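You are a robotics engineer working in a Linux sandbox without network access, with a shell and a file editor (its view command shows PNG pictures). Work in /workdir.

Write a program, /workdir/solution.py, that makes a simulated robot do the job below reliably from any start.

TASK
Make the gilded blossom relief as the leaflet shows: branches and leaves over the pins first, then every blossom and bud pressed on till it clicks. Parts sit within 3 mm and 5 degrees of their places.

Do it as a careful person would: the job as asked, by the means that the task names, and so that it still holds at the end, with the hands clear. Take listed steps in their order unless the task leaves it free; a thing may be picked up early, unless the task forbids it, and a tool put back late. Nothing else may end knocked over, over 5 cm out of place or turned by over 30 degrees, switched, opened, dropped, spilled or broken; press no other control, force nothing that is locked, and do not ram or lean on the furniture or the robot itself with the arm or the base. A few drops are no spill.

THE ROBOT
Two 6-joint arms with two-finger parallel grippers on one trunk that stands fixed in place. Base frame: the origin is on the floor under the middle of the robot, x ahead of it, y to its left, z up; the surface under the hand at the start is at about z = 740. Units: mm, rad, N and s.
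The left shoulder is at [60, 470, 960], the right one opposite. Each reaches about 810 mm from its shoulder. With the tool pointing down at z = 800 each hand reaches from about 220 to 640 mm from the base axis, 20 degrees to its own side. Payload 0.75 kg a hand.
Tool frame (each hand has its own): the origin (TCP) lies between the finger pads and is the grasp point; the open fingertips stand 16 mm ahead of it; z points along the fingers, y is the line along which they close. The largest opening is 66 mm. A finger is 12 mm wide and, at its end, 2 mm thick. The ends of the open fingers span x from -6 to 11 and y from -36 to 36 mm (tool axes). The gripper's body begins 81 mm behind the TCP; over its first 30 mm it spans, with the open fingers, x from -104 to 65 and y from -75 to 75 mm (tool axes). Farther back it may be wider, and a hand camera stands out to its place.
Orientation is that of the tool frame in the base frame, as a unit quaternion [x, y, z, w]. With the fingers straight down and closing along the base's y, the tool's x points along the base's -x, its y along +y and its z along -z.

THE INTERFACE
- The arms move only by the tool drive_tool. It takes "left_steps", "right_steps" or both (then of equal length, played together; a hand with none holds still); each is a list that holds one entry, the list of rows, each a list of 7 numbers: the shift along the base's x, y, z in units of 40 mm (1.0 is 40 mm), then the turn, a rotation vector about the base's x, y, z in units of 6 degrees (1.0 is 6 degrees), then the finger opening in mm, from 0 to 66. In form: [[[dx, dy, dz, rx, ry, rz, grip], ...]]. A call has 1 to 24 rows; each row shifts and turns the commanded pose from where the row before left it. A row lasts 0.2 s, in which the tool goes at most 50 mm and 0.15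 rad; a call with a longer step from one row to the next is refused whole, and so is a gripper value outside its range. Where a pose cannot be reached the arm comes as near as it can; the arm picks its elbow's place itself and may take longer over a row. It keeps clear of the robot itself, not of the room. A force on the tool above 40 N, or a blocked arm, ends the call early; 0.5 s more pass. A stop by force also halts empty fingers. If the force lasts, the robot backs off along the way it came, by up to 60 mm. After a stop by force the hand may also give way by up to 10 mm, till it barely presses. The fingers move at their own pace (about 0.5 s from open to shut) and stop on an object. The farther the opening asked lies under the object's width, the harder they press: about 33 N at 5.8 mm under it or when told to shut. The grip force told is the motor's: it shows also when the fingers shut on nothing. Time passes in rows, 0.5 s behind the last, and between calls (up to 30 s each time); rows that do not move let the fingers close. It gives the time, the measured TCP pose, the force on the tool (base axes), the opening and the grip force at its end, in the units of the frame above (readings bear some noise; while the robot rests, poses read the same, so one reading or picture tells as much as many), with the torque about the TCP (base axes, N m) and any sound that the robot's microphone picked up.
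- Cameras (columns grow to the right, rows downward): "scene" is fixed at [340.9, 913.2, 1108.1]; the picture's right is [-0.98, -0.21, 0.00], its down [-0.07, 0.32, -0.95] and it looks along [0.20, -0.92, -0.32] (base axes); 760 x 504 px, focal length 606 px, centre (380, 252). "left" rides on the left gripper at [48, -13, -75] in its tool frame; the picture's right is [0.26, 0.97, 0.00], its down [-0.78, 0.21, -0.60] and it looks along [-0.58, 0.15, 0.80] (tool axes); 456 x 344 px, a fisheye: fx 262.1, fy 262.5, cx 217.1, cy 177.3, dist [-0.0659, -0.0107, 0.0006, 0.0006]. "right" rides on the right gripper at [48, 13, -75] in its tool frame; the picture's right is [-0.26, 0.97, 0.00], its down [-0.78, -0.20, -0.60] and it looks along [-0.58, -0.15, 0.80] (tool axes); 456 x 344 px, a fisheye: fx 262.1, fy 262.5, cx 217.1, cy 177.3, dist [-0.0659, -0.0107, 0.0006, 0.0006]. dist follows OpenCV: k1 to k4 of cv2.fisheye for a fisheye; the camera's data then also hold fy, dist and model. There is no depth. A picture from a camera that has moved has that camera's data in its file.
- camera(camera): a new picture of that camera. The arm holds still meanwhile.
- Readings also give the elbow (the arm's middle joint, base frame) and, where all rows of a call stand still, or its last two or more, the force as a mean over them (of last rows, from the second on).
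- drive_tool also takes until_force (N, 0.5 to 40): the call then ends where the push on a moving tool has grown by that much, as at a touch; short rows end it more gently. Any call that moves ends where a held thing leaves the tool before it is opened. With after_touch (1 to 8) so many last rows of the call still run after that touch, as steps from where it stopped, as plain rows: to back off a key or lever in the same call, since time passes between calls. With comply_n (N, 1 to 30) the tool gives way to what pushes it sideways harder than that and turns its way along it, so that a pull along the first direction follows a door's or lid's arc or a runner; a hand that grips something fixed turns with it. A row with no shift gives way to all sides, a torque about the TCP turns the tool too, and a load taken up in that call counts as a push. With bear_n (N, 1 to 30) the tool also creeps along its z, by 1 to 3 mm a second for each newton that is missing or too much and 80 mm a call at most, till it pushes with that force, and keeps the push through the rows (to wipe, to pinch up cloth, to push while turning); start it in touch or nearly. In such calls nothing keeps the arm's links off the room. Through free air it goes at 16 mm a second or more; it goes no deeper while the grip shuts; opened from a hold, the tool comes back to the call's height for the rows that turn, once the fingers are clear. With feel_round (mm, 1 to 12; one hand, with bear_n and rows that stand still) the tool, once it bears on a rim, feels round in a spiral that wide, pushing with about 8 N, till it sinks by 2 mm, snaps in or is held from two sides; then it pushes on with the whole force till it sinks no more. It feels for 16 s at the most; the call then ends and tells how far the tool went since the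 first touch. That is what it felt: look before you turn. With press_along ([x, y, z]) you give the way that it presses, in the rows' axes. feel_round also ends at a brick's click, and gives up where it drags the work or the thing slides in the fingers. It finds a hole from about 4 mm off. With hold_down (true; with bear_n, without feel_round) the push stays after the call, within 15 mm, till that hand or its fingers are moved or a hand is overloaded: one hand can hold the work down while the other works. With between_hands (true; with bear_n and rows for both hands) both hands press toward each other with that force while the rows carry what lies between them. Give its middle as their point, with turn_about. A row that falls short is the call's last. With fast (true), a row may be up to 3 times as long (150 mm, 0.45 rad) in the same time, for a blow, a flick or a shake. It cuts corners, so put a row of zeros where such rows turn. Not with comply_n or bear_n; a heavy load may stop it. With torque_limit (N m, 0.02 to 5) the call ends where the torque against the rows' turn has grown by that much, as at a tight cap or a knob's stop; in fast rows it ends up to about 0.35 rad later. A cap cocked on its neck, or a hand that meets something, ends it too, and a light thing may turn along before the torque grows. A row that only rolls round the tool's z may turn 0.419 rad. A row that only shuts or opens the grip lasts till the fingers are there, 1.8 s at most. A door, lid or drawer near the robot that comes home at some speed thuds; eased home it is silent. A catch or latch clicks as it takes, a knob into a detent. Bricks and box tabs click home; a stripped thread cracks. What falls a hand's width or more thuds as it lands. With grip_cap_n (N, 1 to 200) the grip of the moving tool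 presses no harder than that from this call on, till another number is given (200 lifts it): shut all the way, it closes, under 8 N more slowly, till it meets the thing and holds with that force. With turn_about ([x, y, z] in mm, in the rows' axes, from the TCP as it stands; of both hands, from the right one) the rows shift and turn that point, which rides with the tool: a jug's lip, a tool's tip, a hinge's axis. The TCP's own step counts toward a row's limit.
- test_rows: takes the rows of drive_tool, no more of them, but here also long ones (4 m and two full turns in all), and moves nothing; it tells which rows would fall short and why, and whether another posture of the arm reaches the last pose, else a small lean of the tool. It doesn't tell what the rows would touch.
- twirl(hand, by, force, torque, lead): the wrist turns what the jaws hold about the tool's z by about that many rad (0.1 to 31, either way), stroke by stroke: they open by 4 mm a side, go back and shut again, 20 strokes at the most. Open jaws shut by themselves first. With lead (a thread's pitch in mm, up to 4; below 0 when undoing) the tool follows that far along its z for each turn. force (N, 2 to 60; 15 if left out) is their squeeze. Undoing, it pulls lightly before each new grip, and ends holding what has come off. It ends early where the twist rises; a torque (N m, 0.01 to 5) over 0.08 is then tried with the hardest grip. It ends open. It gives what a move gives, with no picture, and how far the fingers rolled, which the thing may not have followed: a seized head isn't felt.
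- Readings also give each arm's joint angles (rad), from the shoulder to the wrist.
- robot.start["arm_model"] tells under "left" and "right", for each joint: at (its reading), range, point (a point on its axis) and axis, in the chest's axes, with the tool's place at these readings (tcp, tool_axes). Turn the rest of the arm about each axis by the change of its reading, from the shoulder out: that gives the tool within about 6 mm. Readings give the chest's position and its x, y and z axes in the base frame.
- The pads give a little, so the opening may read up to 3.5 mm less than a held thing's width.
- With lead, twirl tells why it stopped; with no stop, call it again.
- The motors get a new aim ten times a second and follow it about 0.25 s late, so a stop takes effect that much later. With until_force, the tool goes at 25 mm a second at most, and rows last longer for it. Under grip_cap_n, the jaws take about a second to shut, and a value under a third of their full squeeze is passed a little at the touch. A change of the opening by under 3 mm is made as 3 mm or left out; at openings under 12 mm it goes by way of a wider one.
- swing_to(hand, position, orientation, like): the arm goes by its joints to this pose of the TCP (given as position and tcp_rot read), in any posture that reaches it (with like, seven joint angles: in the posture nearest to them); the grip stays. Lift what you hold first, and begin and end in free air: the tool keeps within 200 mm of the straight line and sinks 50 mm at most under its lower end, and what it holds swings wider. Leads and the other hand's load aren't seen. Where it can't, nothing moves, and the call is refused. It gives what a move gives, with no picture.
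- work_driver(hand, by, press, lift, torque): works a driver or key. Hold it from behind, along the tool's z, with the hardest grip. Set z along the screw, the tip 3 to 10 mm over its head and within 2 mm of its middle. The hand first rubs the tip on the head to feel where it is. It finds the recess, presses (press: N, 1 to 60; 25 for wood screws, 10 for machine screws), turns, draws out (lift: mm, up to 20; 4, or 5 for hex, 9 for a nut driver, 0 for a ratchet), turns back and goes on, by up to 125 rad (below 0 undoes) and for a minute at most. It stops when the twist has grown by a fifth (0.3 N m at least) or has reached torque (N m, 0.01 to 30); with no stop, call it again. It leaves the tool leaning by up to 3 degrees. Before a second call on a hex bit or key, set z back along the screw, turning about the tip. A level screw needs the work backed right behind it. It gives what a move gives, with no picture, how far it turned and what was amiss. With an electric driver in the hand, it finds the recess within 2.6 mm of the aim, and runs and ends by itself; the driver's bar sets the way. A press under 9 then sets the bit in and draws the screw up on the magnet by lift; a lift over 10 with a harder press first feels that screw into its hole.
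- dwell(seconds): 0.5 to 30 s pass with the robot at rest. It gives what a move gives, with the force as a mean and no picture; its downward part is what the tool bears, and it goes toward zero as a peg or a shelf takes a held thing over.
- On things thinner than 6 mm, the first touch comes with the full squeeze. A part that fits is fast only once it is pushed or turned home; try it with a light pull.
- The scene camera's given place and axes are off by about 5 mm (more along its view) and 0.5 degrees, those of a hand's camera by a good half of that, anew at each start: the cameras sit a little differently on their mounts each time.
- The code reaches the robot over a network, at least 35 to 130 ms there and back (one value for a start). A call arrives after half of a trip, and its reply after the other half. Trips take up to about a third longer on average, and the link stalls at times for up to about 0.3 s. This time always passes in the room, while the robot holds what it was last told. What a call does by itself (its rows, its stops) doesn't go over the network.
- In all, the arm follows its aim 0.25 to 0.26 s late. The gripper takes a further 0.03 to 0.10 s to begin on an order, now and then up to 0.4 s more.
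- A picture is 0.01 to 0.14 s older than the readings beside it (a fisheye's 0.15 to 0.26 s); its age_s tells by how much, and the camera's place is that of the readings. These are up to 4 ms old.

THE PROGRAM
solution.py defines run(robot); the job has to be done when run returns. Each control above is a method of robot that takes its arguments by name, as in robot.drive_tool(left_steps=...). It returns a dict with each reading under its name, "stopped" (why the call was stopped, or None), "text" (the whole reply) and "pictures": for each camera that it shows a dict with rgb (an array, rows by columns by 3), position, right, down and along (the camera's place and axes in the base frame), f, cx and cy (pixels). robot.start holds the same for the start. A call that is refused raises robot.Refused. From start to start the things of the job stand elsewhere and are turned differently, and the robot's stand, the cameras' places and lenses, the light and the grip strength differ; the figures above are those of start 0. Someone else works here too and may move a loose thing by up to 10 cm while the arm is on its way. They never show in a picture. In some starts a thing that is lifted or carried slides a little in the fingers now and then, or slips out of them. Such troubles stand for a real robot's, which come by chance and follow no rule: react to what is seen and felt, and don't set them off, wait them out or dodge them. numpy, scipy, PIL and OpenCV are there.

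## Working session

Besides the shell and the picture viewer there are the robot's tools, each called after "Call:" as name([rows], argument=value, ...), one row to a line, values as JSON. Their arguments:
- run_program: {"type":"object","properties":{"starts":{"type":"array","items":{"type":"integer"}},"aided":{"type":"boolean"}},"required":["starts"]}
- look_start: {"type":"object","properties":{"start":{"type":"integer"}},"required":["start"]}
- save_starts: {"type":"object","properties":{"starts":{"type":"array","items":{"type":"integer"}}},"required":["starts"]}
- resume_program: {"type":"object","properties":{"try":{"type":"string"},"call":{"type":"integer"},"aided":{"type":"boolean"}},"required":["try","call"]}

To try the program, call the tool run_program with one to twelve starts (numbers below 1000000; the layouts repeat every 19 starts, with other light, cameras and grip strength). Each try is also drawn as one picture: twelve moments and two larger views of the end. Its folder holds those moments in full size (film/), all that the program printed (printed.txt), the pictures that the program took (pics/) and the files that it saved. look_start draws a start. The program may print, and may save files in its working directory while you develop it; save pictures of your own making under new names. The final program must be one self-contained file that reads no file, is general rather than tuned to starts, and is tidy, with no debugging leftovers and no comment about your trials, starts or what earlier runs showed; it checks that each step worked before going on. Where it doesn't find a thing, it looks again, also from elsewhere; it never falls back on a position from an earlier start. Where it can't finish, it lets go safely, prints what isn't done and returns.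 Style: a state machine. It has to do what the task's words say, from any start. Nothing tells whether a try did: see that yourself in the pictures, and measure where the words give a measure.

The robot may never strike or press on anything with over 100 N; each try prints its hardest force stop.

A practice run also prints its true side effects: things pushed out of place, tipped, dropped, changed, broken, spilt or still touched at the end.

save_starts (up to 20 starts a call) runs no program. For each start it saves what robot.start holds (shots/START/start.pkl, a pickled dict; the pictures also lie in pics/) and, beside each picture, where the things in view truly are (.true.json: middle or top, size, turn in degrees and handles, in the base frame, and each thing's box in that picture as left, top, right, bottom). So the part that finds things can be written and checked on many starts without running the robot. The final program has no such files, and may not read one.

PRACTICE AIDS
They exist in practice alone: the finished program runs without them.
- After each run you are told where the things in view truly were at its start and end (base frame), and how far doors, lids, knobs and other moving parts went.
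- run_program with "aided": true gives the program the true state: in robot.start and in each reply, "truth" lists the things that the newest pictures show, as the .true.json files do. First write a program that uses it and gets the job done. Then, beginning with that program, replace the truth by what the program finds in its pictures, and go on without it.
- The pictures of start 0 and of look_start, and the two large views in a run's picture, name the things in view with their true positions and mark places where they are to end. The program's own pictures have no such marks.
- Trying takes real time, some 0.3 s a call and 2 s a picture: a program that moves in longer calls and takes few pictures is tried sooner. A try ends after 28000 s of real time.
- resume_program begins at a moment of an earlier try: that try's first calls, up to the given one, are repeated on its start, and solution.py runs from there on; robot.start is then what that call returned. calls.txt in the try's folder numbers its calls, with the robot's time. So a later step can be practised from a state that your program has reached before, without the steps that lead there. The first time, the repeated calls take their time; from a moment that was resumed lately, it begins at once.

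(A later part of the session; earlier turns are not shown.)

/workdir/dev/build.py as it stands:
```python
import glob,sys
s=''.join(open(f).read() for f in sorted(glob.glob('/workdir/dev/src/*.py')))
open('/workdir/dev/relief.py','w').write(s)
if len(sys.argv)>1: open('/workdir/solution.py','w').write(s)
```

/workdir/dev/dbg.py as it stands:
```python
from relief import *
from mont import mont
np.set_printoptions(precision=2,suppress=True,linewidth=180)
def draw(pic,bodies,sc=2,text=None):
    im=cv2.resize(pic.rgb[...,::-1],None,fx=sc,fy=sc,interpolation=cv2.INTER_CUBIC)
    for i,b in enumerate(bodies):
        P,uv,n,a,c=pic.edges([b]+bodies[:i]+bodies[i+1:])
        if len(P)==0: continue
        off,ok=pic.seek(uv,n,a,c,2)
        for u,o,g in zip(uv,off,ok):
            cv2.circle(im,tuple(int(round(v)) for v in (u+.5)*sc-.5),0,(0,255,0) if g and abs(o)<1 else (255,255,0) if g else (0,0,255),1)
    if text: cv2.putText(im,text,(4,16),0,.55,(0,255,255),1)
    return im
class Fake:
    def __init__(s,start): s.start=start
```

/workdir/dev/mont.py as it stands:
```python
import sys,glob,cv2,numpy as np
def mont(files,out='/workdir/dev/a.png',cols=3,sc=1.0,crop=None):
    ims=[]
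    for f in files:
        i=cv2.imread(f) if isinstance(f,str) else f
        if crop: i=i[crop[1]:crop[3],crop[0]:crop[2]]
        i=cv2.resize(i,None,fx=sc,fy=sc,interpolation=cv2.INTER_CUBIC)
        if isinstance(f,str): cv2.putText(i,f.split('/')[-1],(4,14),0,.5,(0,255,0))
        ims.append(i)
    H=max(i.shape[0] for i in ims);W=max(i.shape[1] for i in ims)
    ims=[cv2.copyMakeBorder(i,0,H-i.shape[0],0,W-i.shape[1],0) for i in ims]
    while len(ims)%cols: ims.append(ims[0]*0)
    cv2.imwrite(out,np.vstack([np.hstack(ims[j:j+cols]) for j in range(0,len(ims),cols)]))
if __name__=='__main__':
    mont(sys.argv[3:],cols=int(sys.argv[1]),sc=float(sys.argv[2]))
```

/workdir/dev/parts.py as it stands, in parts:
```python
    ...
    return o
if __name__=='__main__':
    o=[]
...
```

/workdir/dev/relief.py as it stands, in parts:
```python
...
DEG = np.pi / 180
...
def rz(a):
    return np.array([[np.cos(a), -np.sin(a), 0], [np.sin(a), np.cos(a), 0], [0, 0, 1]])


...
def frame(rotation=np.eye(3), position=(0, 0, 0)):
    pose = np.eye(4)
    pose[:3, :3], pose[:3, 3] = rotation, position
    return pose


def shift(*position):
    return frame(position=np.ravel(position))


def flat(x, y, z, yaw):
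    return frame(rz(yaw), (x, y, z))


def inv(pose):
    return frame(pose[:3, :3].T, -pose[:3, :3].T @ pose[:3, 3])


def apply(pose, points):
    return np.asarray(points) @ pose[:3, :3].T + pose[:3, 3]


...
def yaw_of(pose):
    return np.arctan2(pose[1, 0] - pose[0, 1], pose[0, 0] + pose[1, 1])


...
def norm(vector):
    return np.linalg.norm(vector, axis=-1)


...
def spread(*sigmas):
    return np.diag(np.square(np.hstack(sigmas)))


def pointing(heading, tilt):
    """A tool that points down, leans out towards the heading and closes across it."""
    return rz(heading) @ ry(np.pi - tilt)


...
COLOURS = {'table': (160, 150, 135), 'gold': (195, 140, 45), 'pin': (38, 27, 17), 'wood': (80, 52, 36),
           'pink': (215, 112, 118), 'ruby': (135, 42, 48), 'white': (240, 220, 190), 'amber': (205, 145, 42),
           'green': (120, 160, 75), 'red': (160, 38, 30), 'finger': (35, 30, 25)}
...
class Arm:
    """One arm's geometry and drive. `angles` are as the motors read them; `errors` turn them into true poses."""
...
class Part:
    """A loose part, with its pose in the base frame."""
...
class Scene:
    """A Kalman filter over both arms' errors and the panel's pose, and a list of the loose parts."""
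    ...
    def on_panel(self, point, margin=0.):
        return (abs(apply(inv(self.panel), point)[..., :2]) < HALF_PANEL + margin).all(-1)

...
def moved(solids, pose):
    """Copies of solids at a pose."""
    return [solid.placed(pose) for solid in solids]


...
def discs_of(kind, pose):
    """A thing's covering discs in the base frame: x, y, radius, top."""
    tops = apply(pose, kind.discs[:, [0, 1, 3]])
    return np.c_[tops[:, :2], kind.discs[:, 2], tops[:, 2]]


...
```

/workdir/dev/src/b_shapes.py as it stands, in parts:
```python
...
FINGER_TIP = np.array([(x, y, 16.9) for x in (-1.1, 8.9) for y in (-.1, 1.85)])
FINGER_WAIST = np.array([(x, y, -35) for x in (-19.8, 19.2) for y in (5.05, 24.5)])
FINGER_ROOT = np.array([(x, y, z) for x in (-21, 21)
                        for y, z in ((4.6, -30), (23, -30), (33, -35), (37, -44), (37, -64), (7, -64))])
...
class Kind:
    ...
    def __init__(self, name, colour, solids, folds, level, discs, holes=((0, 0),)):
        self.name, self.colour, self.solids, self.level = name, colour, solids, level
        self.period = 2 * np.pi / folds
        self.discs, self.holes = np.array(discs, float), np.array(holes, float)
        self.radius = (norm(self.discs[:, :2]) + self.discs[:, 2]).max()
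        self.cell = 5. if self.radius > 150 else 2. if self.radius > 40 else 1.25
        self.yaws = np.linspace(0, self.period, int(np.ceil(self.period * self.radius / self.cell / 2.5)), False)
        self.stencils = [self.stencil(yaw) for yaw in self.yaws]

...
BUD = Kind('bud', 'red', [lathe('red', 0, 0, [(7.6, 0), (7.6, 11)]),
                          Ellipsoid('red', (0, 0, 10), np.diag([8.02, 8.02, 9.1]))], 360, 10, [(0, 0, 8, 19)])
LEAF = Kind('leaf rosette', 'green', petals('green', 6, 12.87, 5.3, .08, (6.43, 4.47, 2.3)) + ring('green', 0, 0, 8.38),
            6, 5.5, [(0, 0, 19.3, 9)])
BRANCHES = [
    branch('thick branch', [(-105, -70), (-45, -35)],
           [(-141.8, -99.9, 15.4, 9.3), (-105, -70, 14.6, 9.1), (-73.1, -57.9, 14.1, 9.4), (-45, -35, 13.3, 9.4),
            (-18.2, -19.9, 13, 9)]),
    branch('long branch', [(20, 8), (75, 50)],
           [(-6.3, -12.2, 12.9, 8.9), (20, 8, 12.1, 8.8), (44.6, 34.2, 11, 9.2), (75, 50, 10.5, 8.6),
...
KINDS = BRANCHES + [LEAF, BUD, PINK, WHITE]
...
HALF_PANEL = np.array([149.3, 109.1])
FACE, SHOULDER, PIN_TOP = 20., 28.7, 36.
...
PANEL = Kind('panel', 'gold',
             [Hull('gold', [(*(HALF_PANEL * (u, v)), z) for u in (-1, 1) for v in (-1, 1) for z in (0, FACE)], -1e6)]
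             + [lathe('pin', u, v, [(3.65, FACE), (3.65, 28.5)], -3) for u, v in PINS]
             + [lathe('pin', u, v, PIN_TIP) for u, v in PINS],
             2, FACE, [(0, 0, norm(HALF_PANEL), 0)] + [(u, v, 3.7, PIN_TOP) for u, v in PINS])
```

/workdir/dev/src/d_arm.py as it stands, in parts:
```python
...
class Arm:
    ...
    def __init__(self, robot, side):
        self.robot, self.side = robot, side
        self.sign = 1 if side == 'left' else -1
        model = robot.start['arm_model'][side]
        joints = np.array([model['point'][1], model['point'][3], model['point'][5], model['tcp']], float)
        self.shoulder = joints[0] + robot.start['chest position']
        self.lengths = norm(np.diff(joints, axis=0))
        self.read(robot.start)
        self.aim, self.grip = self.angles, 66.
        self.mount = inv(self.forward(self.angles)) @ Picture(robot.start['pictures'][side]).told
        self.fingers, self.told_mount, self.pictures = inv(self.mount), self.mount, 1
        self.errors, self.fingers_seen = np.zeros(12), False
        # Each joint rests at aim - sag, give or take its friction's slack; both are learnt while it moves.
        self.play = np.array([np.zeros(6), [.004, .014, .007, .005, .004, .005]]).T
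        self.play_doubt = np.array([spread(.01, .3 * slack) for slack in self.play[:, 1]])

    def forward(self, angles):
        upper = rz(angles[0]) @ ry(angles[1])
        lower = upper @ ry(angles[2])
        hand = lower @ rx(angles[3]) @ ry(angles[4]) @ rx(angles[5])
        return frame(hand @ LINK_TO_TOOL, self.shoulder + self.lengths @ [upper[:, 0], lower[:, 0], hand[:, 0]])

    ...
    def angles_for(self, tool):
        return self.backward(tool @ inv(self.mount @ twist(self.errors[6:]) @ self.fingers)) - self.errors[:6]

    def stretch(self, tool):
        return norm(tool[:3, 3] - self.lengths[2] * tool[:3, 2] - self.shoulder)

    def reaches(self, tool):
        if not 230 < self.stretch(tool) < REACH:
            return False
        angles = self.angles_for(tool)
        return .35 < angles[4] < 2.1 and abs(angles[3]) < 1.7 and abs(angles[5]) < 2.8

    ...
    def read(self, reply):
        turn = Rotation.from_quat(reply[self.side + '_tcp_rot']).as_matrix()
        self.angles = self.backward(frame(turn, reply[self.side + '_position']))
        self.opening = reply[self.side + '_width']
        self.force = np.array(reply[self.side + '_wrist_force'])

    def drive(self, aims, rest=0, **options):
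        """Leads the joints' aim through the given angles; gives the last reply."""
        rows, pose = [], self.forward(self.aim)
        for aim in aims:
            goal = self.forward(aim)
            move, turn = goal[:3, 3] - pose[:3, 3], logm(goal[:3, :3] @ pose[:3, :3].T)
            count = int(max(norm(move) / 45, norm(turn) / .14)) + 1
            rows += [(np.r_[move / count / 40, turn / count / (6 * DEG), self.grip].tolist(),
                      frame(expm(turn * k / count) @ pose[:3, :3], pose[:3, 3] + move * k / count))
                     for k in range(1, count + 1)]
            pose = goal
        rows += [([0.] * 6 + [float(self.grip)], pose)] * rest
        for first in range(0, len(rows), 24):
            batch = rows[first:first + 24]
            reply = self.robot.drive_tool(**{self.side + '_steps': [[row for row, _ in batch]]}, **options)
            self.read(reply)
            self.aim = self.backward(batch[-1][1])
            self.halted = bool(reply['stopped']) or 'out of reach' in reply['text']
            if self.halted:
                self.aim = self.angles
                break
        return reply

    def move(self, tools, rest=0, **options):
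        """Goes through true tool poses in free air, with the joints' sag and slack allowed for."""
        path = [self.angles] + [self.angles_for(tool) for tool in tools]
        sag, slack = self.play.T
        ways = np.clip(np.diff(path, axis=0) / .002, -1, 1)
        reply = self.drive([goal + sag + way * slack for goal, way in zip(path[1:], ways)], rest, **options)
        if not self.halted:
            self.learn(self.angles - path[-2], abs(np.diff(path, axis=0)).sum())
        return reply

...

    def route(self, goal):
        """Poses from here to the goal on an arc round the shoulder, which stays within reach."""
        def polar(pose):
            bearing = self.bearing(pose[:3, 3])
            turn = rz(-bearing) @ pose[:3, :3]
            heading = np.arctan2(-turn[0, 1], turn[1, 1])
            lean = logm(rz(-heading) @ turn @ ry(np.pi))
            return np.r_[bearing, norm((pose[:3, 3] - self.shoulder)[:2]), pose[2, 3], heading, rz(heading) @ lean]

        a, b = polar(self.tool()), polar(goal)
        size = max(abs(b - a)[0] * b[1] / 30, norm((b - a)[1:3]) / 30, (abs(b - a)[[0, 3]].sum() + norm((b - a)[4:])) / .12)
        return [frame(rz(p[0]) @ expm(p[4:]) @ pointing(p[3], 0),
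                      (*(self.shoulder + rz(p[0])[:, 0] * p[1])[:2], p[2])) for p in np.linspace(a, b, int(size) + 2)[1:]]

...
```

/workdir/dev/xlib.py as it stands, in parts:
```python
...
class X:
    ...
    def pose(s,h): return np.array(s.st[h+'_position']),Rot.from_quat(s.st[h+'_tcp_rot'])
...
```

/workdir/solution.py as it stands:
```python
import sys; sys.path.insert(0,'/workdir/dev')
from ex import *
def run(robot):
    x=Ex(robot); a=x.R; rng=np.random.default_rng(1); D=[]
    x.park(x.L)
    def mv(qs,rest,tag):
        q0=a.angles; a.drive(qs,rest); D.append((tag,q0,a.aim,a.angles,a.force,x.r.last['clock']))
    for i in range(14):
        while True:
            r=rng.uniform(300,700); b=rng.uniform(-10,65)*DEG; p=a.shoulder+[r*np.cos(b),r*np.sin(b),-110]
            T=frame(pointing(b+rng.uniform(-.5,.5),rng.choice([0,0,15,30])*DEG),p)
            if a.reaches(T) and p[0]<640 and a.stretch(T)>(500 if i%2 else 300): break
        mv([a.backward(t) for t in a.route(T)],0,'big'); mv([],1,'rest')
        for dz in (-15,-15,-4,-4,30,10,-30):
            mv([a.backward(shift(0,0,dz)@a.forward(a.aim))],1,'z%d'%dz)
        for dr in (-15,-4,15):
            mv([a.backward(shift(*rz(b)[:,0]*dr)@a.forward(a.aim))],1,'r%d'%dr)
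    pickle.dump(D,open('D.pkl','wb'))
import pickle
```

```bash
cd /workdir/dev; python3 - <<'E'
import re
s=open('src/d_arm.py').read()
s=s.replace("""        self.aim, self.grip = self.angles, 66.
""","""        self.aim, self.grip, self.halted = self.angles + self.springs(self.angles)[0], 66., False
""")
a=s.index("        # Each joint rests at aim"); b=s.index("    def forward")
s=s[:a]+"""        # For each joint, what `springs` leaves over and a factor on its slack; both are learnt while it moves.
        self.play = np.array([[0., 1.]] * 6)
        self.play_doubt = np.array([spread(.008, .25)] * 6)

    @staticmethod
    def springs(angles):
        \"\"\"A joint rests at its aim less a sag, give or take its friction's slack; both grow with its load.\"\"\"
        forearm = .6 * np.cos(angles[1] + angles[2])
        whole = np.cos(angles[1]) + forearm
        return (np.array([0, -.015 * whole, -.01 * forearm, 0, 0, 0]),
                np.array([.0035, .004 + .0083 * whole, .0075, .003, .0035, .003]))

"""+s[b:]
a=s.index("    def move("); b=s.index("    def route(")
s=s[:a]+'''    def lag(self, angles, way):
        sag, slack = self.springs(angles)
        return sag + self.play[:, 0] + way * slack * self.play[:, 1]

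    def move(self, tools, rest=0, free=True, **options):
        """Goes through true tool poses, with the joints' sag and slack allowed for."""
        path = [self.angles] + [self.angles_for(tool) for tool in tools]
        ways = np.clip(np.diff(path, axis=0) / .002, -1, 1)
        reply = self.drive([goal + self.lag(goal, way) for goal, way in zip(path[1:], ways)], rest, **options)
        if free and not self.halted:
            self.learn(self.angles - path[-2], abs(np.diff(path, axis=0)).sum())
        return reply

    def learn(self, moved, travel):
        sag, slack = self.springs(self.angles)
        for joint, lag in enumerate(self.aim - self.angles - sag):
            play, doubt = self.play[joint], self.play_doubt[joint]
            doubt += spread(.001 + .006 * min(travel, 1), .02)
            if abs(moved[joint]) > .002:
                row = np.array([1, np.sign(moved[joint]) * slack[joint]])
                gain = doubt @ row / (row @ doubt @ row + (.002 + .002 * min(travel, 1)) ** 2)
                play += gain * (lag - row @ play)
                doubt -= np.outer(gain, row @ doubt)
            play[1] = np.clip(play[1], .5, 1.8)
            play[0] = np.clip(play[0], lag - play[1] * slack[joint], lag + play[1] * slack[joint])

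'''+s[b:]
s=s.replace("""            if self.halted:
                self.aim = self.angles
                break
""","""            if self.halted:
                self.aim, self.play[:, 0] = self.angles, 0
                self.play_doubt[:, 0, 0] += .004 ** 2
                break
""")
s=s.replace(".35 < angles[4]",".3 < angles[4]")
open('src/d_arm.py','w').write(s)
s=open('src/b_shapes.py').read()
s=s.replace("""        self.period = 2 * np.pi / folds
""","""        self.period = 2 * np.pi / folds
        self.turns = [frame(rz(yaw)) for yaw in np.linspace(0, 2 * np.pi, min(folds, 24), False)]
""")
open('src/b_shapes.py','w').write(s)
E
cat > src/f_plan.py <<'E'
# ---------------------------------------------------------------- ways to hold things

TILTS = np.array([0, 10, 18, 25, 32, 40]) * DEG
STEEPEST_FITTING = 26 * DEG
HAND_BODY = np.array([(x, y, -81) for x in np.linspace(-104, 65, 12) for y in np.linspace(-75, 75, 11)]
                     + [(x, y, -62) for x in (35, 50, 67) for y in np.linspace(-32, 32, 6)])


def hand_points(opening):
    """Points on the fingers' skin and under the hand's body, in the tool's axes."""
    rings = [FINGER_TIP + (FINGER_WAIST - FINGER_TIP) * share for share in (0, .08, .16, .26, .38, .55, .75, 1)]
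    skin = np.vstack([np.linspace(corners[k], corners[k + 2], 5) for corners in rings for k in (0, 1)])
    skin = np.vstack([skin, FINGER_ROOT]) + [0, opening / 2, 0]
    return np.vstack([skin, skin * [1, -1, 1], HAND_BODY])


def clearance(points, discs):
    """The least gap between points and upright columns."""
    points = points[points[:, 2] < discs[:, 3].max(initial=-1e3) + 10]
    level = norm(points[:, None, :2] - discs[None, :, :2]) - discs[:, 2]
    return np.maximum(level, points[:, None, 2] - discs[:, 3]).min(initial=10)


class Grip:
    """The tool's pose in a part's axes: the pads meet at `point`, with the fingertips at the height `tip`."""

    def __init__(self, point, heading, tilt, tip, width, cost=0.):
        turn = pointing(heading, tilt)
        depth = (point[2] - tip - 5 * np.sin(tilt)) / np.cos(tilt)
        self.tool = frame(turn, point - turn @ [3.9, 0, 16.9 - depth])
        self.tilt, self.width, self.cost = tilt, width, cost + (tilt / .3) ** 2


def grips_for(kind):
    if kind is BUD:
        return [Grip((0, 0, 8), 0, tilt, 3, 16) for tilt in TILTS]
    if kind is LEAF:
        return [Grip((0, 0, 5.3), 0, tilt, 1.2, 34) for tilt in TILTS]
    if kind not in BRANCHES:
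        return [Grip((0, 0, 11), side * np.pi / 2, tilt, 3, 2 * kind.radius - 1) for side in (1, -1) for tilt in TILTS]
    grips = []
    for a, b in kind.spans:
        heading = np.arctan2(b[1] - a[1], b[0] - a[0])
        for x, y, width, height in np.linspace(a, b, 9)[2:-2]:
            for turn in (0, np.pi) * int(height > 8 and np.hypot(x, y) < 60):
                for tilt in TILTS:
                    grip = Grip((x, y, 4.5), heading + turn, tilt, 1.2, width, (np.hypot(x, y) / 20) ** 2)
                    points = [apply(grip.tool, hand_points(width + more)) for more in (3, 12)]
                    room = clearance(np.vstack(points), kind.discs)
                    grip.cost += 3 * max(0, 1 - room)
                    grips += [grip] * int(room > .2)
    return grips


GRIPS = {kind: grips_for(kind) for kind in KINDS}


class Planner:
    """Weighs tool poses by the arm's comfort and the room round the hand."""

    def __init__(self, scene, arms):
        self.scene, self.arms = scene, arms

    def columns(self, without=None):
        """All that stands up from the table or the panel, as covering discs."""
        scene = self.scene
        things = [(part.kind, part.pose) for part in scene.parts if part is not without]
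        things += [(place.kind, scene.panel @ place.filled) for place in scene.places
                   if place.filled is not None and place is not without]
        return np.vstack([discs_of(PANEL, scene.panel)[1:]] + [discs_of(*thing) for thing in things])

    def room(self, tool, opening, columns):
        points = apply(tool, hand_points(opening))
        local = apply(inv(self.scene.panel), points)
        beside = np.maximum((abs(local[:, :2]) - HALF_PANEL).max(1), local[:, 2] - FACE)
        room = clearance(points, columns[norm(columns[:, :2] - tool[:2, 3]) < 160])
        return room if self.scene.on_panel(tool[:3, 3]) else min(room, beside.min())

    def strain(self, arm, tool):
        if not arm.reaches(tool):
            return np.inf
        angles = arm.angles_for(tool)
        return ((max(arm.stretch(tool) - 520, 0) / 25) ** 2 + (angles[5] / 1.2) ** 2 + (angles[3] / .8) ** 2
                + (max(.6 - angles[4], 0) / .2) ** 2)

    def best_turn(self, arm, kind, grip, pose, columns):
        """The cost and tool pose for a grip on a part at a pose, over the turns that look alike."""
        best = np.inf, None
        tools = [pose @ turn @ grip.tool for turn in kind.turns]
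        for strain, tool in sorted(((self.strain(arm, tool), tool) for tool in tools), key=lambda pair: pair[0]):
            if strain >= best[0]:
                break
            room = min(self.room(tool, grip.width + more, columns) for more in (2, 10))
            cost = strain + max(6 - room, 0) ** 2 / 3
            if room > .5 and cost < best[0]:
                best = cost, tool
        return best

    def costs(self, kind, pose, thing=None, steepest=np.pi):
        """For each arm and each of the kind's grips, the cost of holding it at a pose."""
        columns = self.columns(thing)
        return np.array([[self.best_turn(arm, kind, grip, pose, columns)[0] if grip.tilt < steepest else np.inf
                          for grip in GRIPS[kind]] for arm in self.arms])
E
python3 build.py; python3 - <<'E'
import time; t=time.time()
from dbg import *
print(time.time()-t,{k.name:len(g) for k,g in GRIPS.items()})
for k in BRANCHES: print(k.name,[(np.round(apply(g.tool,[3.9,0,15])[:2]+k.middle).tolist(),round(g.cost,1)) for g in GRIPS[k] if g.tilt==0][::2])
E
```

```text
0.9673690795898438 {'thick branch': 202, 'long branch': 169, 'forked branch': 132, 'bent branch': 146, 'leaf rosette': 6, 'bud': 6, 'pink blossom': 12, 'white blossom': 12}
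thick branch [([-122.0, -84.0], np.float64(8.2)), ([-118.0, -80.0], np.float64(6.7)), ([-93.0, -65.0], np.float64(1.6)), ([-90.0, -64.0], np.float64(1.2)), ([-86.0, -63.0], np.float64(1.0)), ([-83.0, -62.0], np.float64(0.6)), ([-80.0, -60.0], np.float64(0.6)), ([-67.0, -53.0], np.float64(0.5)), ([-64.0, -51.0], np.float64(0.7)), ([-61.0, -48.0], np.float64(0.9)), ([-58.0, -46.0], np.float64(1.1)), ([-56.0, -44.0], np.float64(1.6)), ([-34.0, -29.0], np.float64(5.8)), ([-32.0, -27.0], np.float64(6.6)), ([-29.0, -26.0], np.float64(7.4)), ([-26.0, -24.0], np.float64(8.2)), ([-24.0, -23.0], np.float64(9.1))]
long branch [([2.0, -6.0], np.float64(8.7)), ([4.0, -4.0], np.float64(7.8)), ([7.0, -2.0], np.float64(6.7)), ([10.0, 0.0], np.float64(6.5)), ([29.0, 18.0], np.float64(1.5)), ([32.0, 21.0], np.float64(1.2)), ([34.0, 23.0], np.float64(0.9)), ([37.0, 26.0], np.float64(0.7)), ([39.0, 29.0], np.float64(0.7)), ([60.0, 42.0], np.float64(1.0)), ([63.0, 44.0], np.float64(2.7)), ([87.0, 55.0], np.float64(6.8)), ([90.0, 57.0], np.float64(6.9)), ([93.0, 58.0], np.float64(7.9)), ([96.0, 60.0], np.float64(8.6))]
forked branch [([-81.0, -32.0], np.float64(8.3)), ([-82.0, -27.0], np.float64(7.2)), ([-83.0, -23.0], np.float64(6.2)), ([-84.0, -19.0], np.float64(5.2)), ([-88.0, 7.0], np.float64(2.0)), ([-88.0, 10.0], np.float64(1.3)), ([-88.0, 14.0], np.float64(0.9)), ([-70.0, 70.0], np.float64(5.8)), ([-69.0, 74.0], np.float64(6.9)), ([-68.0, 78.0], np.float64(8.1)), ([-66.0, 83.0], np.float64(9.4))]
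bent branch [([3.0, -44.0], np.float64(8.1)), ([7.0, -46.0], np.float64(6.9)), ([11.0, -48.0], np.float64(5.9)), ([38.0, -52.0], np.float64(1.4)), ([41.0, -51.0], np.float64(1.1)), ([45.0, -50.0], np.float64(1.0)), ([48.0, -49.0], np.float64(0.5)), ([51.0, -49.0], np.float64(0.6)), ([74.0, -48.0], np.float64(1.4)), ([78.0, -49.0], np.float64(2.5)), ([106.0, -43.0], np.float64(6.3)), ([111.0, -41.0], np.float64(7.6)), ([116.0, -39.0], np.float64(9.3))]
```

```bash
cd /workdir/dev; ls ../shots/0 ../shots/0/pics; sed -i 's/np.linspace(a, b, 9)\[2:-2\]/np.linspace(a, b, 6)[1:-1]/; s/np.hypot(x, y) < 60/np.hypot(x, y) < 52/' src/f_plan.py; python3 build.py; cat t2.py; python3 -c "
import json,glob
print(open(glob.glob('../shots/0/**/*scene*true.json',recursive=True)[0]).read()[:700])"
```

```text
../shots/0:
pics
start.pkl

../shots/0/pics:
000_left.json
000_left.png
000_left.true.json
000_right.json
000_right.png
000_right.true.json
000_scene.json
000_scene.png
000_scene.true.json
import pickle,time,json,sys
from dbg import *
o=[]
for s in (0,11,12,13,17):
    r=Fake(pickle.load(open(f'../shots/{s}/start.pkl','rb'))); arms=[Arm(r,h) for h in('left','right')]; sc=Scene(arms)
    tr=json.load(open(f'../shots/{s}/pics/000_scene.true.json'))['things']
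    for a in arms:
        t0=time.time(); pic=Picture(r.start['pictures'][a.side]); v=sc.view(a,pic); t1=time.time(); ok=sc.find_panel(v); t2=time.time()
        seen=sc.find_parts(v,(500,a.sign*300),300); t3=time.time()
        print(s,a.side,a.fingers_seen,untwist(a.mount@a.fingers)*[57,57,57,1,1,1],ok and round(v.match.score,2),sc.state[[24,25]]-tr[0]['centre'][:2],round(np.degrees(wrap(sc.state[27]))-tr[0]['yaw'],1),' '.join(p.kind.name[:2] for p in seen),np.diff([t0,t1,t2,t3]))
        o.append(draw(pic,[(sc.relief(),inv(v.camera)@(v.panel if ok else sc.panel))]+[(p.kind.solids,inv(v.camera)@p.pose) for p in seen],text=str(s)))
mont([o[i] for i in (0,1,2,4,6,8)],cols=2,sc=.85)
{"time_s": 0.0, "things": [{"name": "gilded panel", "centre": [536.0, -75.0, 758.0], "size": [300.0, 220.0, 36.0], "yaw": -91.0, "tilt": 0, "foot_top_z": [740.0, 776.0], "box": [301, 225, 462, 302]}, {"name": "thick branch", "centre": [387.0, 198.0, 744.0], "size": [132.0, 91.0, 9.0], "yaw": -126.0, "tilt": 0, "foot_top_z": [740.0, 749.0], "box": [445, 314, 472, 371]}, {"name": "long branch", "centre": [606.0, 191.0, 744.0], "size": [145.0, 112.0, 9.0], "yaw": -132.0, "tilt": 0, "foot_top_z": [740.0, 749.0], "box": [270, 294, 340, 352]}, {"name": "forked branch", "centre": [356.0, 370.0, 744.0], "size": [78.0, 143.0, 9.0], "yaw": -98.0, "tilt": 0, "foot_top_z": [740.0, 749.0], "box": [413, 3
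```

```bash
cd /workdir/dev; cat > truth.py <<'E'
import pickle,json
from dbg import *
OFF={'thick branch':(-80,-60.5),'long branch':(66,39),'forked branch':(-78.5,25.5),'bent branch':(59,-44.5)}
BY={k.name:k for k in KINDS}
def pose_of(t):
    k=BY.get(t['name']); P=flat(t['centre'][0],t['centre'][1],t['foot_top_z'][0],t['yaw']*DEG)
    return P@shift(*(k.middle-OFF[k.name]),0) if k in BRANCHES else P
def load(s):
    r=Fake(pickle.load(open(f'/workdir/shots/{s}/start.pkl','rb'))); arms=[Arm(r,h) for h in('left','right')]; sc=Scene(arms)
    tr=json.load(open(f'/workdir/shots/{s}/pics/000_scene.true.json'))['things']
    P=pose_of(tr[0]); sc.state[24:]=P[0,3],P[1,3],740,yaw_of(P); sc.panel_known=True
    sc.parts=[Part(BY[t['name']],pose_of(t)) for t in tr[1:] if t['name'] in BY]
    return r,arms,sc
def top(sc,text='',panels=(),k=.3):
    im=np.full((int(720*k),int(1240*k),3),170,'u1'); f=lambda p:(int((620-p[1])*k),int((850-p[0])*k))
    for P,c in [(sc.panel,(40,140,200))]+[(p,(255,255,255)) for p in panels]:
        cv2.polylines(im,[np.array([f(apply(P,[u*150,v*110,0])) for u,v in((1,1),(1,-1),(-1,-1),(-1,1))])],True,c)
    for p in sc.parts:
        for x,y,r,_ in discs_of(p.kind,p.pose): cv2.circle(im,f((x,y)),max(1,int(r*k)),COLOURS[p.kind.colour][::-1],-1)
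    cv2.putText(im,text,(3,14),0,.5,(0,0,0)); return im
if __name__=='__main__':
    import time; o=[]
    for s in range(19):
        r,arms,sc=load(s); G=flat(340,-25,740,-np.pi/2); o.append(top(sc,str(s),[G])); pl=Planner(sc,arms); t=time.time()
        pk={p:pl.costs(p.kind,p.pose,p) for p in sc.parts}; sc.state[24:]=340,-25,740,-np.pi/2; sc.parts=[]
        if s==0:
            pt={q:pl.costs(q.kind,G@q.pose,q,STEEPEST_FITTING) for q in sc.places}
            print([(str(q)[:2],round(c.min()),int(np.degrees(GRIPS[q.kind][c.argmin()%c.shape[1]].tilt)+.5)) for q,c in pt.items()])
        print(s,' '.join('%s:%.0f/%.0f'%(p.kind.name[:2],c.min(),min((c+pt[q]).min() for q in pt if q.kind is p.kind)) for p,c in pk.items()),'%.1fs'%(time.time()-t))
    mont(o,cols=4)
E
python3 truth.py
```

```text
[('th', 0, 10), ('lo', 0, 18), ('fo', 0, 10), ('be', 0, 0), ('le', 0, 18), ('le', 0, 0), ('le', 0, 0), ('bu', 0, 18), ('bu', 0, 10), ('bu', 0, 18), ('pi', 0, 0), ('pi', 0, 0), ('pi', 0, 0), ('pi', 0, 10), ('pi', 0, 0), ('wh', 0, 0), ('wh', 0, 10), ('wh', 0, 0), ('wh', 0, 18), ('wh', 0, 0)]
0 th:0/0 lo:5/6 fo:0/1 be:0/1 le:15/inf le:4/inf le:3/8 wh:0/0 wh:0/0 wh:0/0 wh:0/0 wh:6/inf pi:0/0 pi:0/0 pi:0/0 0.7s
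1 th:0/0 lo:2/2 fo:0/1 be:0/2 le:4/inf le:1/1 le:3/inf wh:0/0 wh:0/0 wh:0/0 wh:1/1 wh:3/inf pi:0/0 pi:0/0 pi:0/0 0.4s
2 th:1/1 lo:3/3 fo:0/1 be:0/2 le:3/inf le:1/4 le:1/2 wh:0/0 wh:0/0 wh:0/0 wh:0/0 wh:1/2 pi:0/0 pi:0/0 pi:0/0 0.4s
3 th:0/0 lo:2/2 fo:0/0 be:0/3 le:1/2 le:6/inf le:14/inf wh:0/0 wh:0/0 wh:1/3 wh:0/0 wh:1/2 pi:0/0 pi:0/0 pi:0/0 0.4s
4 th:0/0 lo:7/8 fo:0/1 be:1/2 le:4/9 le:2/5 le:2/5 wh:0/0 wh:0/0 wh:0/1 wh:0/0 wh:0/0 pi:0/0 pi:0/0 pi:2/5 0.3s
5 th:0/0 lo:2/2 fo:0/0 be:1/2 le:3/8 le:1/1 le:3/inf wh:0/0 wh:0/0 wh:5/inf wh:0/0 wh:2/5 pi:0/0 pi:0/0 pi:0/0 0.5s
6 th:0/0 lo:4/6 fo:0/1 be:1/2 le:2/4 le:1/4 le:0/1 wh:0/0 wh:0/0 wh:0/1 wh:0/0 wh:3/inf pi:0/0 pi:0/0 pi:0/0 0.3s
7 th:1/1 lo:2/2 fo:0/1 be:1/3 le:inf/inf le:1/3 le:1/2 wh:0/0 wh:0/0 wh:2/6 wh:0/0 wh:1/3 pi:0/0 pi:0/0 pi:0/0 0.4s
8 th:1/1 lo:8/9 fo:0/0 be:1/2 le:3/inf le:3/8 le:3/3 wh:0/0 wh:0/0 wh:1/2 wh:0/0 wh:3/inf pi:0/0 pi:0/0 pi:0/1 0.4s
9 th:0/0 lo:2/2 fo:0/1 be:1/2 le:4/inf le:3/inf le:3/inf wh:0/0 wh:0/0 wh:0/0 wh:0/0 wh:3/inf pi:0/0 pi:0/0 pi:0/0 0.3s
10 th:0/0 lo:7/9 fo:0/1 be:1/2 le:7/inf le:6/inf le:8/inf wh:0/0 wh:0/0 wh:0/0 wh:0/0 wh:1/4 pi:0/0 pi:0/0 pi:0/1 0.3s
11 th:0/0 lo:5/10 fo:0/1 be:0/2 le:4/inf le:0/0 le:2/5 wh:0/0 wh:0/0 wh:1/1 wh:0/0 wh:2/4 pi:0/0 pi:0/0 pi:0/0 0.3s
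12 th:1/1 lo:2/3 fo:0/1 be:0/2 le:8/inf le:inf/inf le:4/inf wh:0/0 wh:0/0 wh:0/0 wh:0/0 wh:1/2 pi:0/0 pi:0/0 pi:0/0 0.4s
13 th:0/1 lo:1/1 fo:0/1 be:1/3 le:6/inf le:3/inf le:0/0 wh:0/0 wh:0/0 wh:1/2 wh:0/0 wh:2/5 pi:0/0 pi:0/0 pi:0/0 0.3s
14 th:0/0 lo:0/2 fo:0/1 be:0/1 le:2/5 le:7/inf le:5/inf wh:0/0 wh:0/0 wh:1/1 wh:0/0 wh:1/4 pi:0/0 pi:0/0 pi:8/inf 0.4s
15 th:0/0 lo:1/1 fo:0/1 be:0/2 le:2/6 le:4/inf le:0/1 wh:0/0 wh:0/0 wh:0/1 wh:0/0 wh:1/2 pi:0/0 pi:0/0 pi:0/0 0.3s
16 th:0/0 lo:2/3 fo:0/1 be:0/2 le:5/inf le:8/inf le:4/inf wh:0/0 wh:0/0 wh:0/0 wh:1/1 wh:4/inf pi:0/0 pi:0/0 pi:0/0 0.4s
17 th:0/0 lo:1/2 fo:0/1 be:0/2 le:4/inf le:3/8 le:4/inf wh:0/0 wh:0/0 wh:1/1 wh:0/0 wh:3/8 pi:0/0 pi:0/0 pi:0/1 0.3s
18 th:1/1 lo:4/4 fo:0/1 be:1/3 le:inf/inf le:3/6 le:1/3 wh:0/0 wh:0/0 wh:0/1 wh:0/0 wh:1/2 pi:0/0 pi:0/0 pi:3/inf 0.4s
```

View /workdir/dev/a.png

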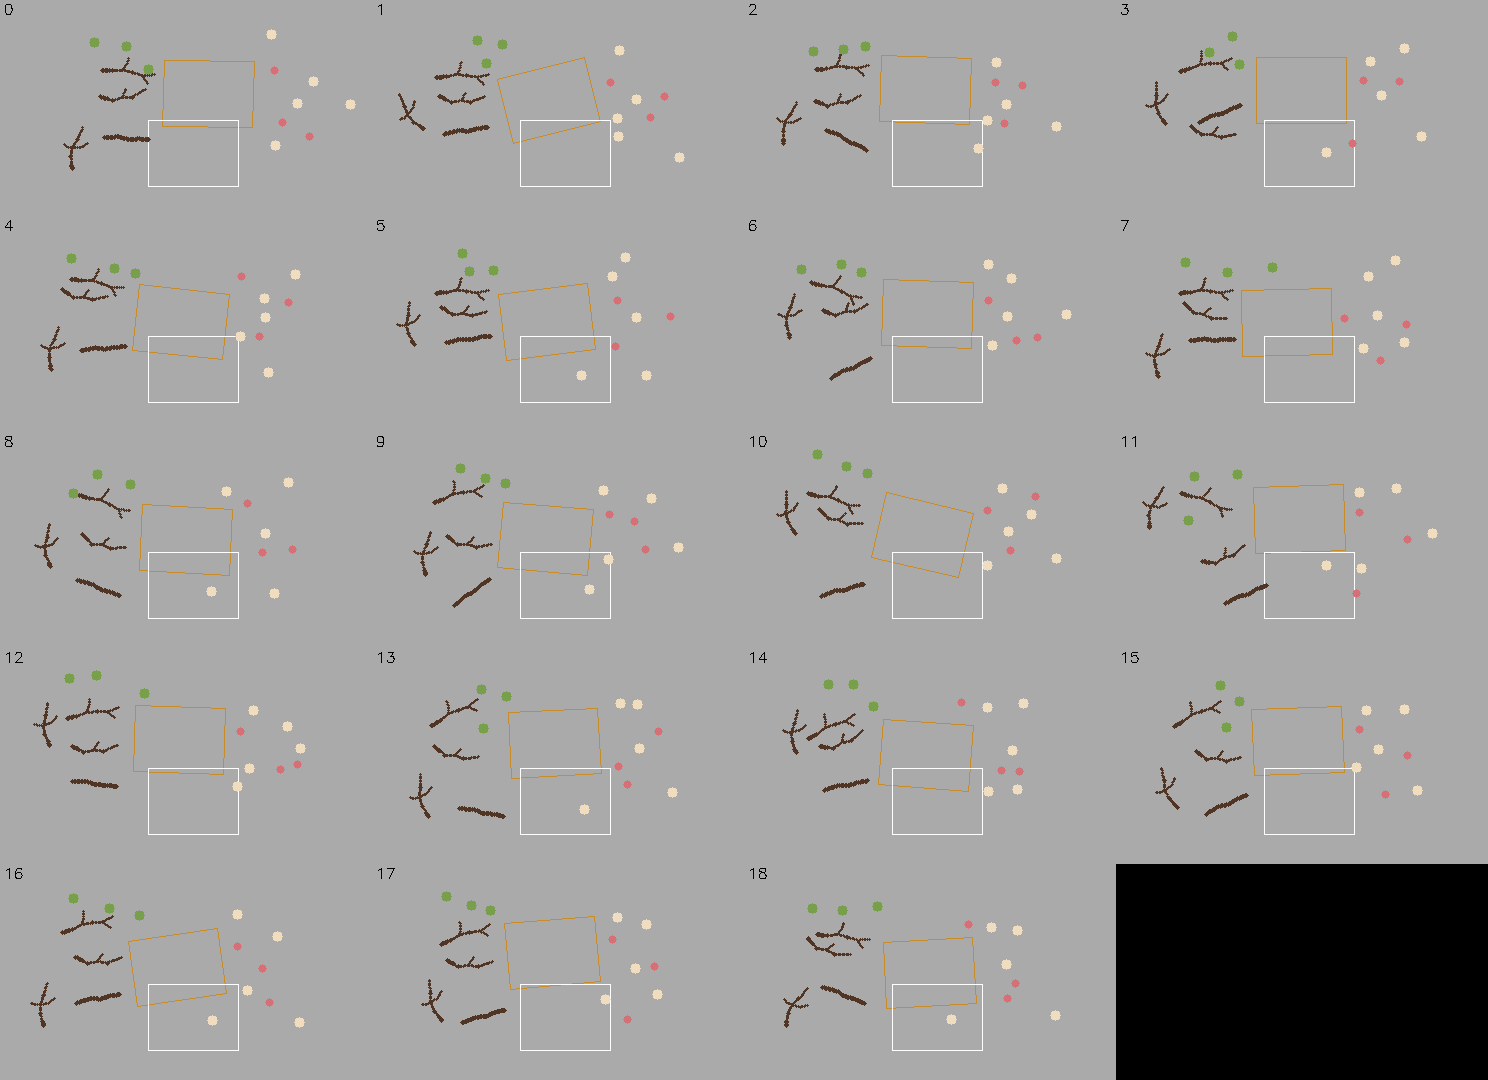

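```bash
cd /workdir/dev; python3 - <<'E'
from truth import *
for s in range(19):
    r,arms,sc=load(s)
    for p in sc.parts:
        d=min(norm((p.pose[:3,3]-a.shoulder)[:2]) for a in arms)
        if d>700: print(s,p.kind.name,p.pose[:2,3],round(d),round(np.degrees(yaw_of(p.pose))))
print(r.start['arm_model']['left']['range'])
im=cv2.imread('../start0/pics/000_scene.png')[0:130,450:630]
fs=sorted(__import__('glob').glob('../runs/008_start0/film/*'))
print(fs); mont([cv2.resize(im,None,fx=4,fy=4,interpolation=cv2.INTER_CUBIC),fs[6]],cols=2)
E
```

```text
0 white blossom [ 736. -284.] 701 12
1 leaf rosette [701. 186.] 701 -89
3 leaf rosette [729. 231.] 710 -71
7 leaf rosette [677. 100.] 719 -59
10 leaf rosette [712. 207.] 703 -106
10 leaf rosette [734. 280.] 700 -56
10 leaf rosette [776. 375.] 722 -4
12 leaf rosette [699. 138.] 720 -87
12 leaf rosette [760. 298.] 721 -42
14 leaf rosette [728. 256.] 702 -54
14 pink blossom [ 669. -104.] 711 137
18 leaf rosette [708. 176.] 712 -115
[[-3.05433, 3.05433], [-1.81514, 1.22173], [0.0, 0.0], [0.03491, 3.10669], [-3.05433, 3.05433], [-1.8326, 2.19911], [-3.05433, 3.05433]]
['../runs/008_start0/film/00_0s.png', '../runs/008_start0/film/01_11s.png', '../runs/008_start0/film/02_31s.png', '../runs/008_start0/film/03_41s.png', '../runs/008_start0/film/04_52s.png', '../runs/008_start0/film/05_64s.png', '../runs/008_start0/film/06_81s.png', '../runs/008_start0/film/07_92s.png', '../runs/008_start0/film/08_103s.png', '../runs/008_start0/film/09_116s.png', '../runs/008_start0/film/10_137s.png', '../runs/008_start0/film/11_148s.png']
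```

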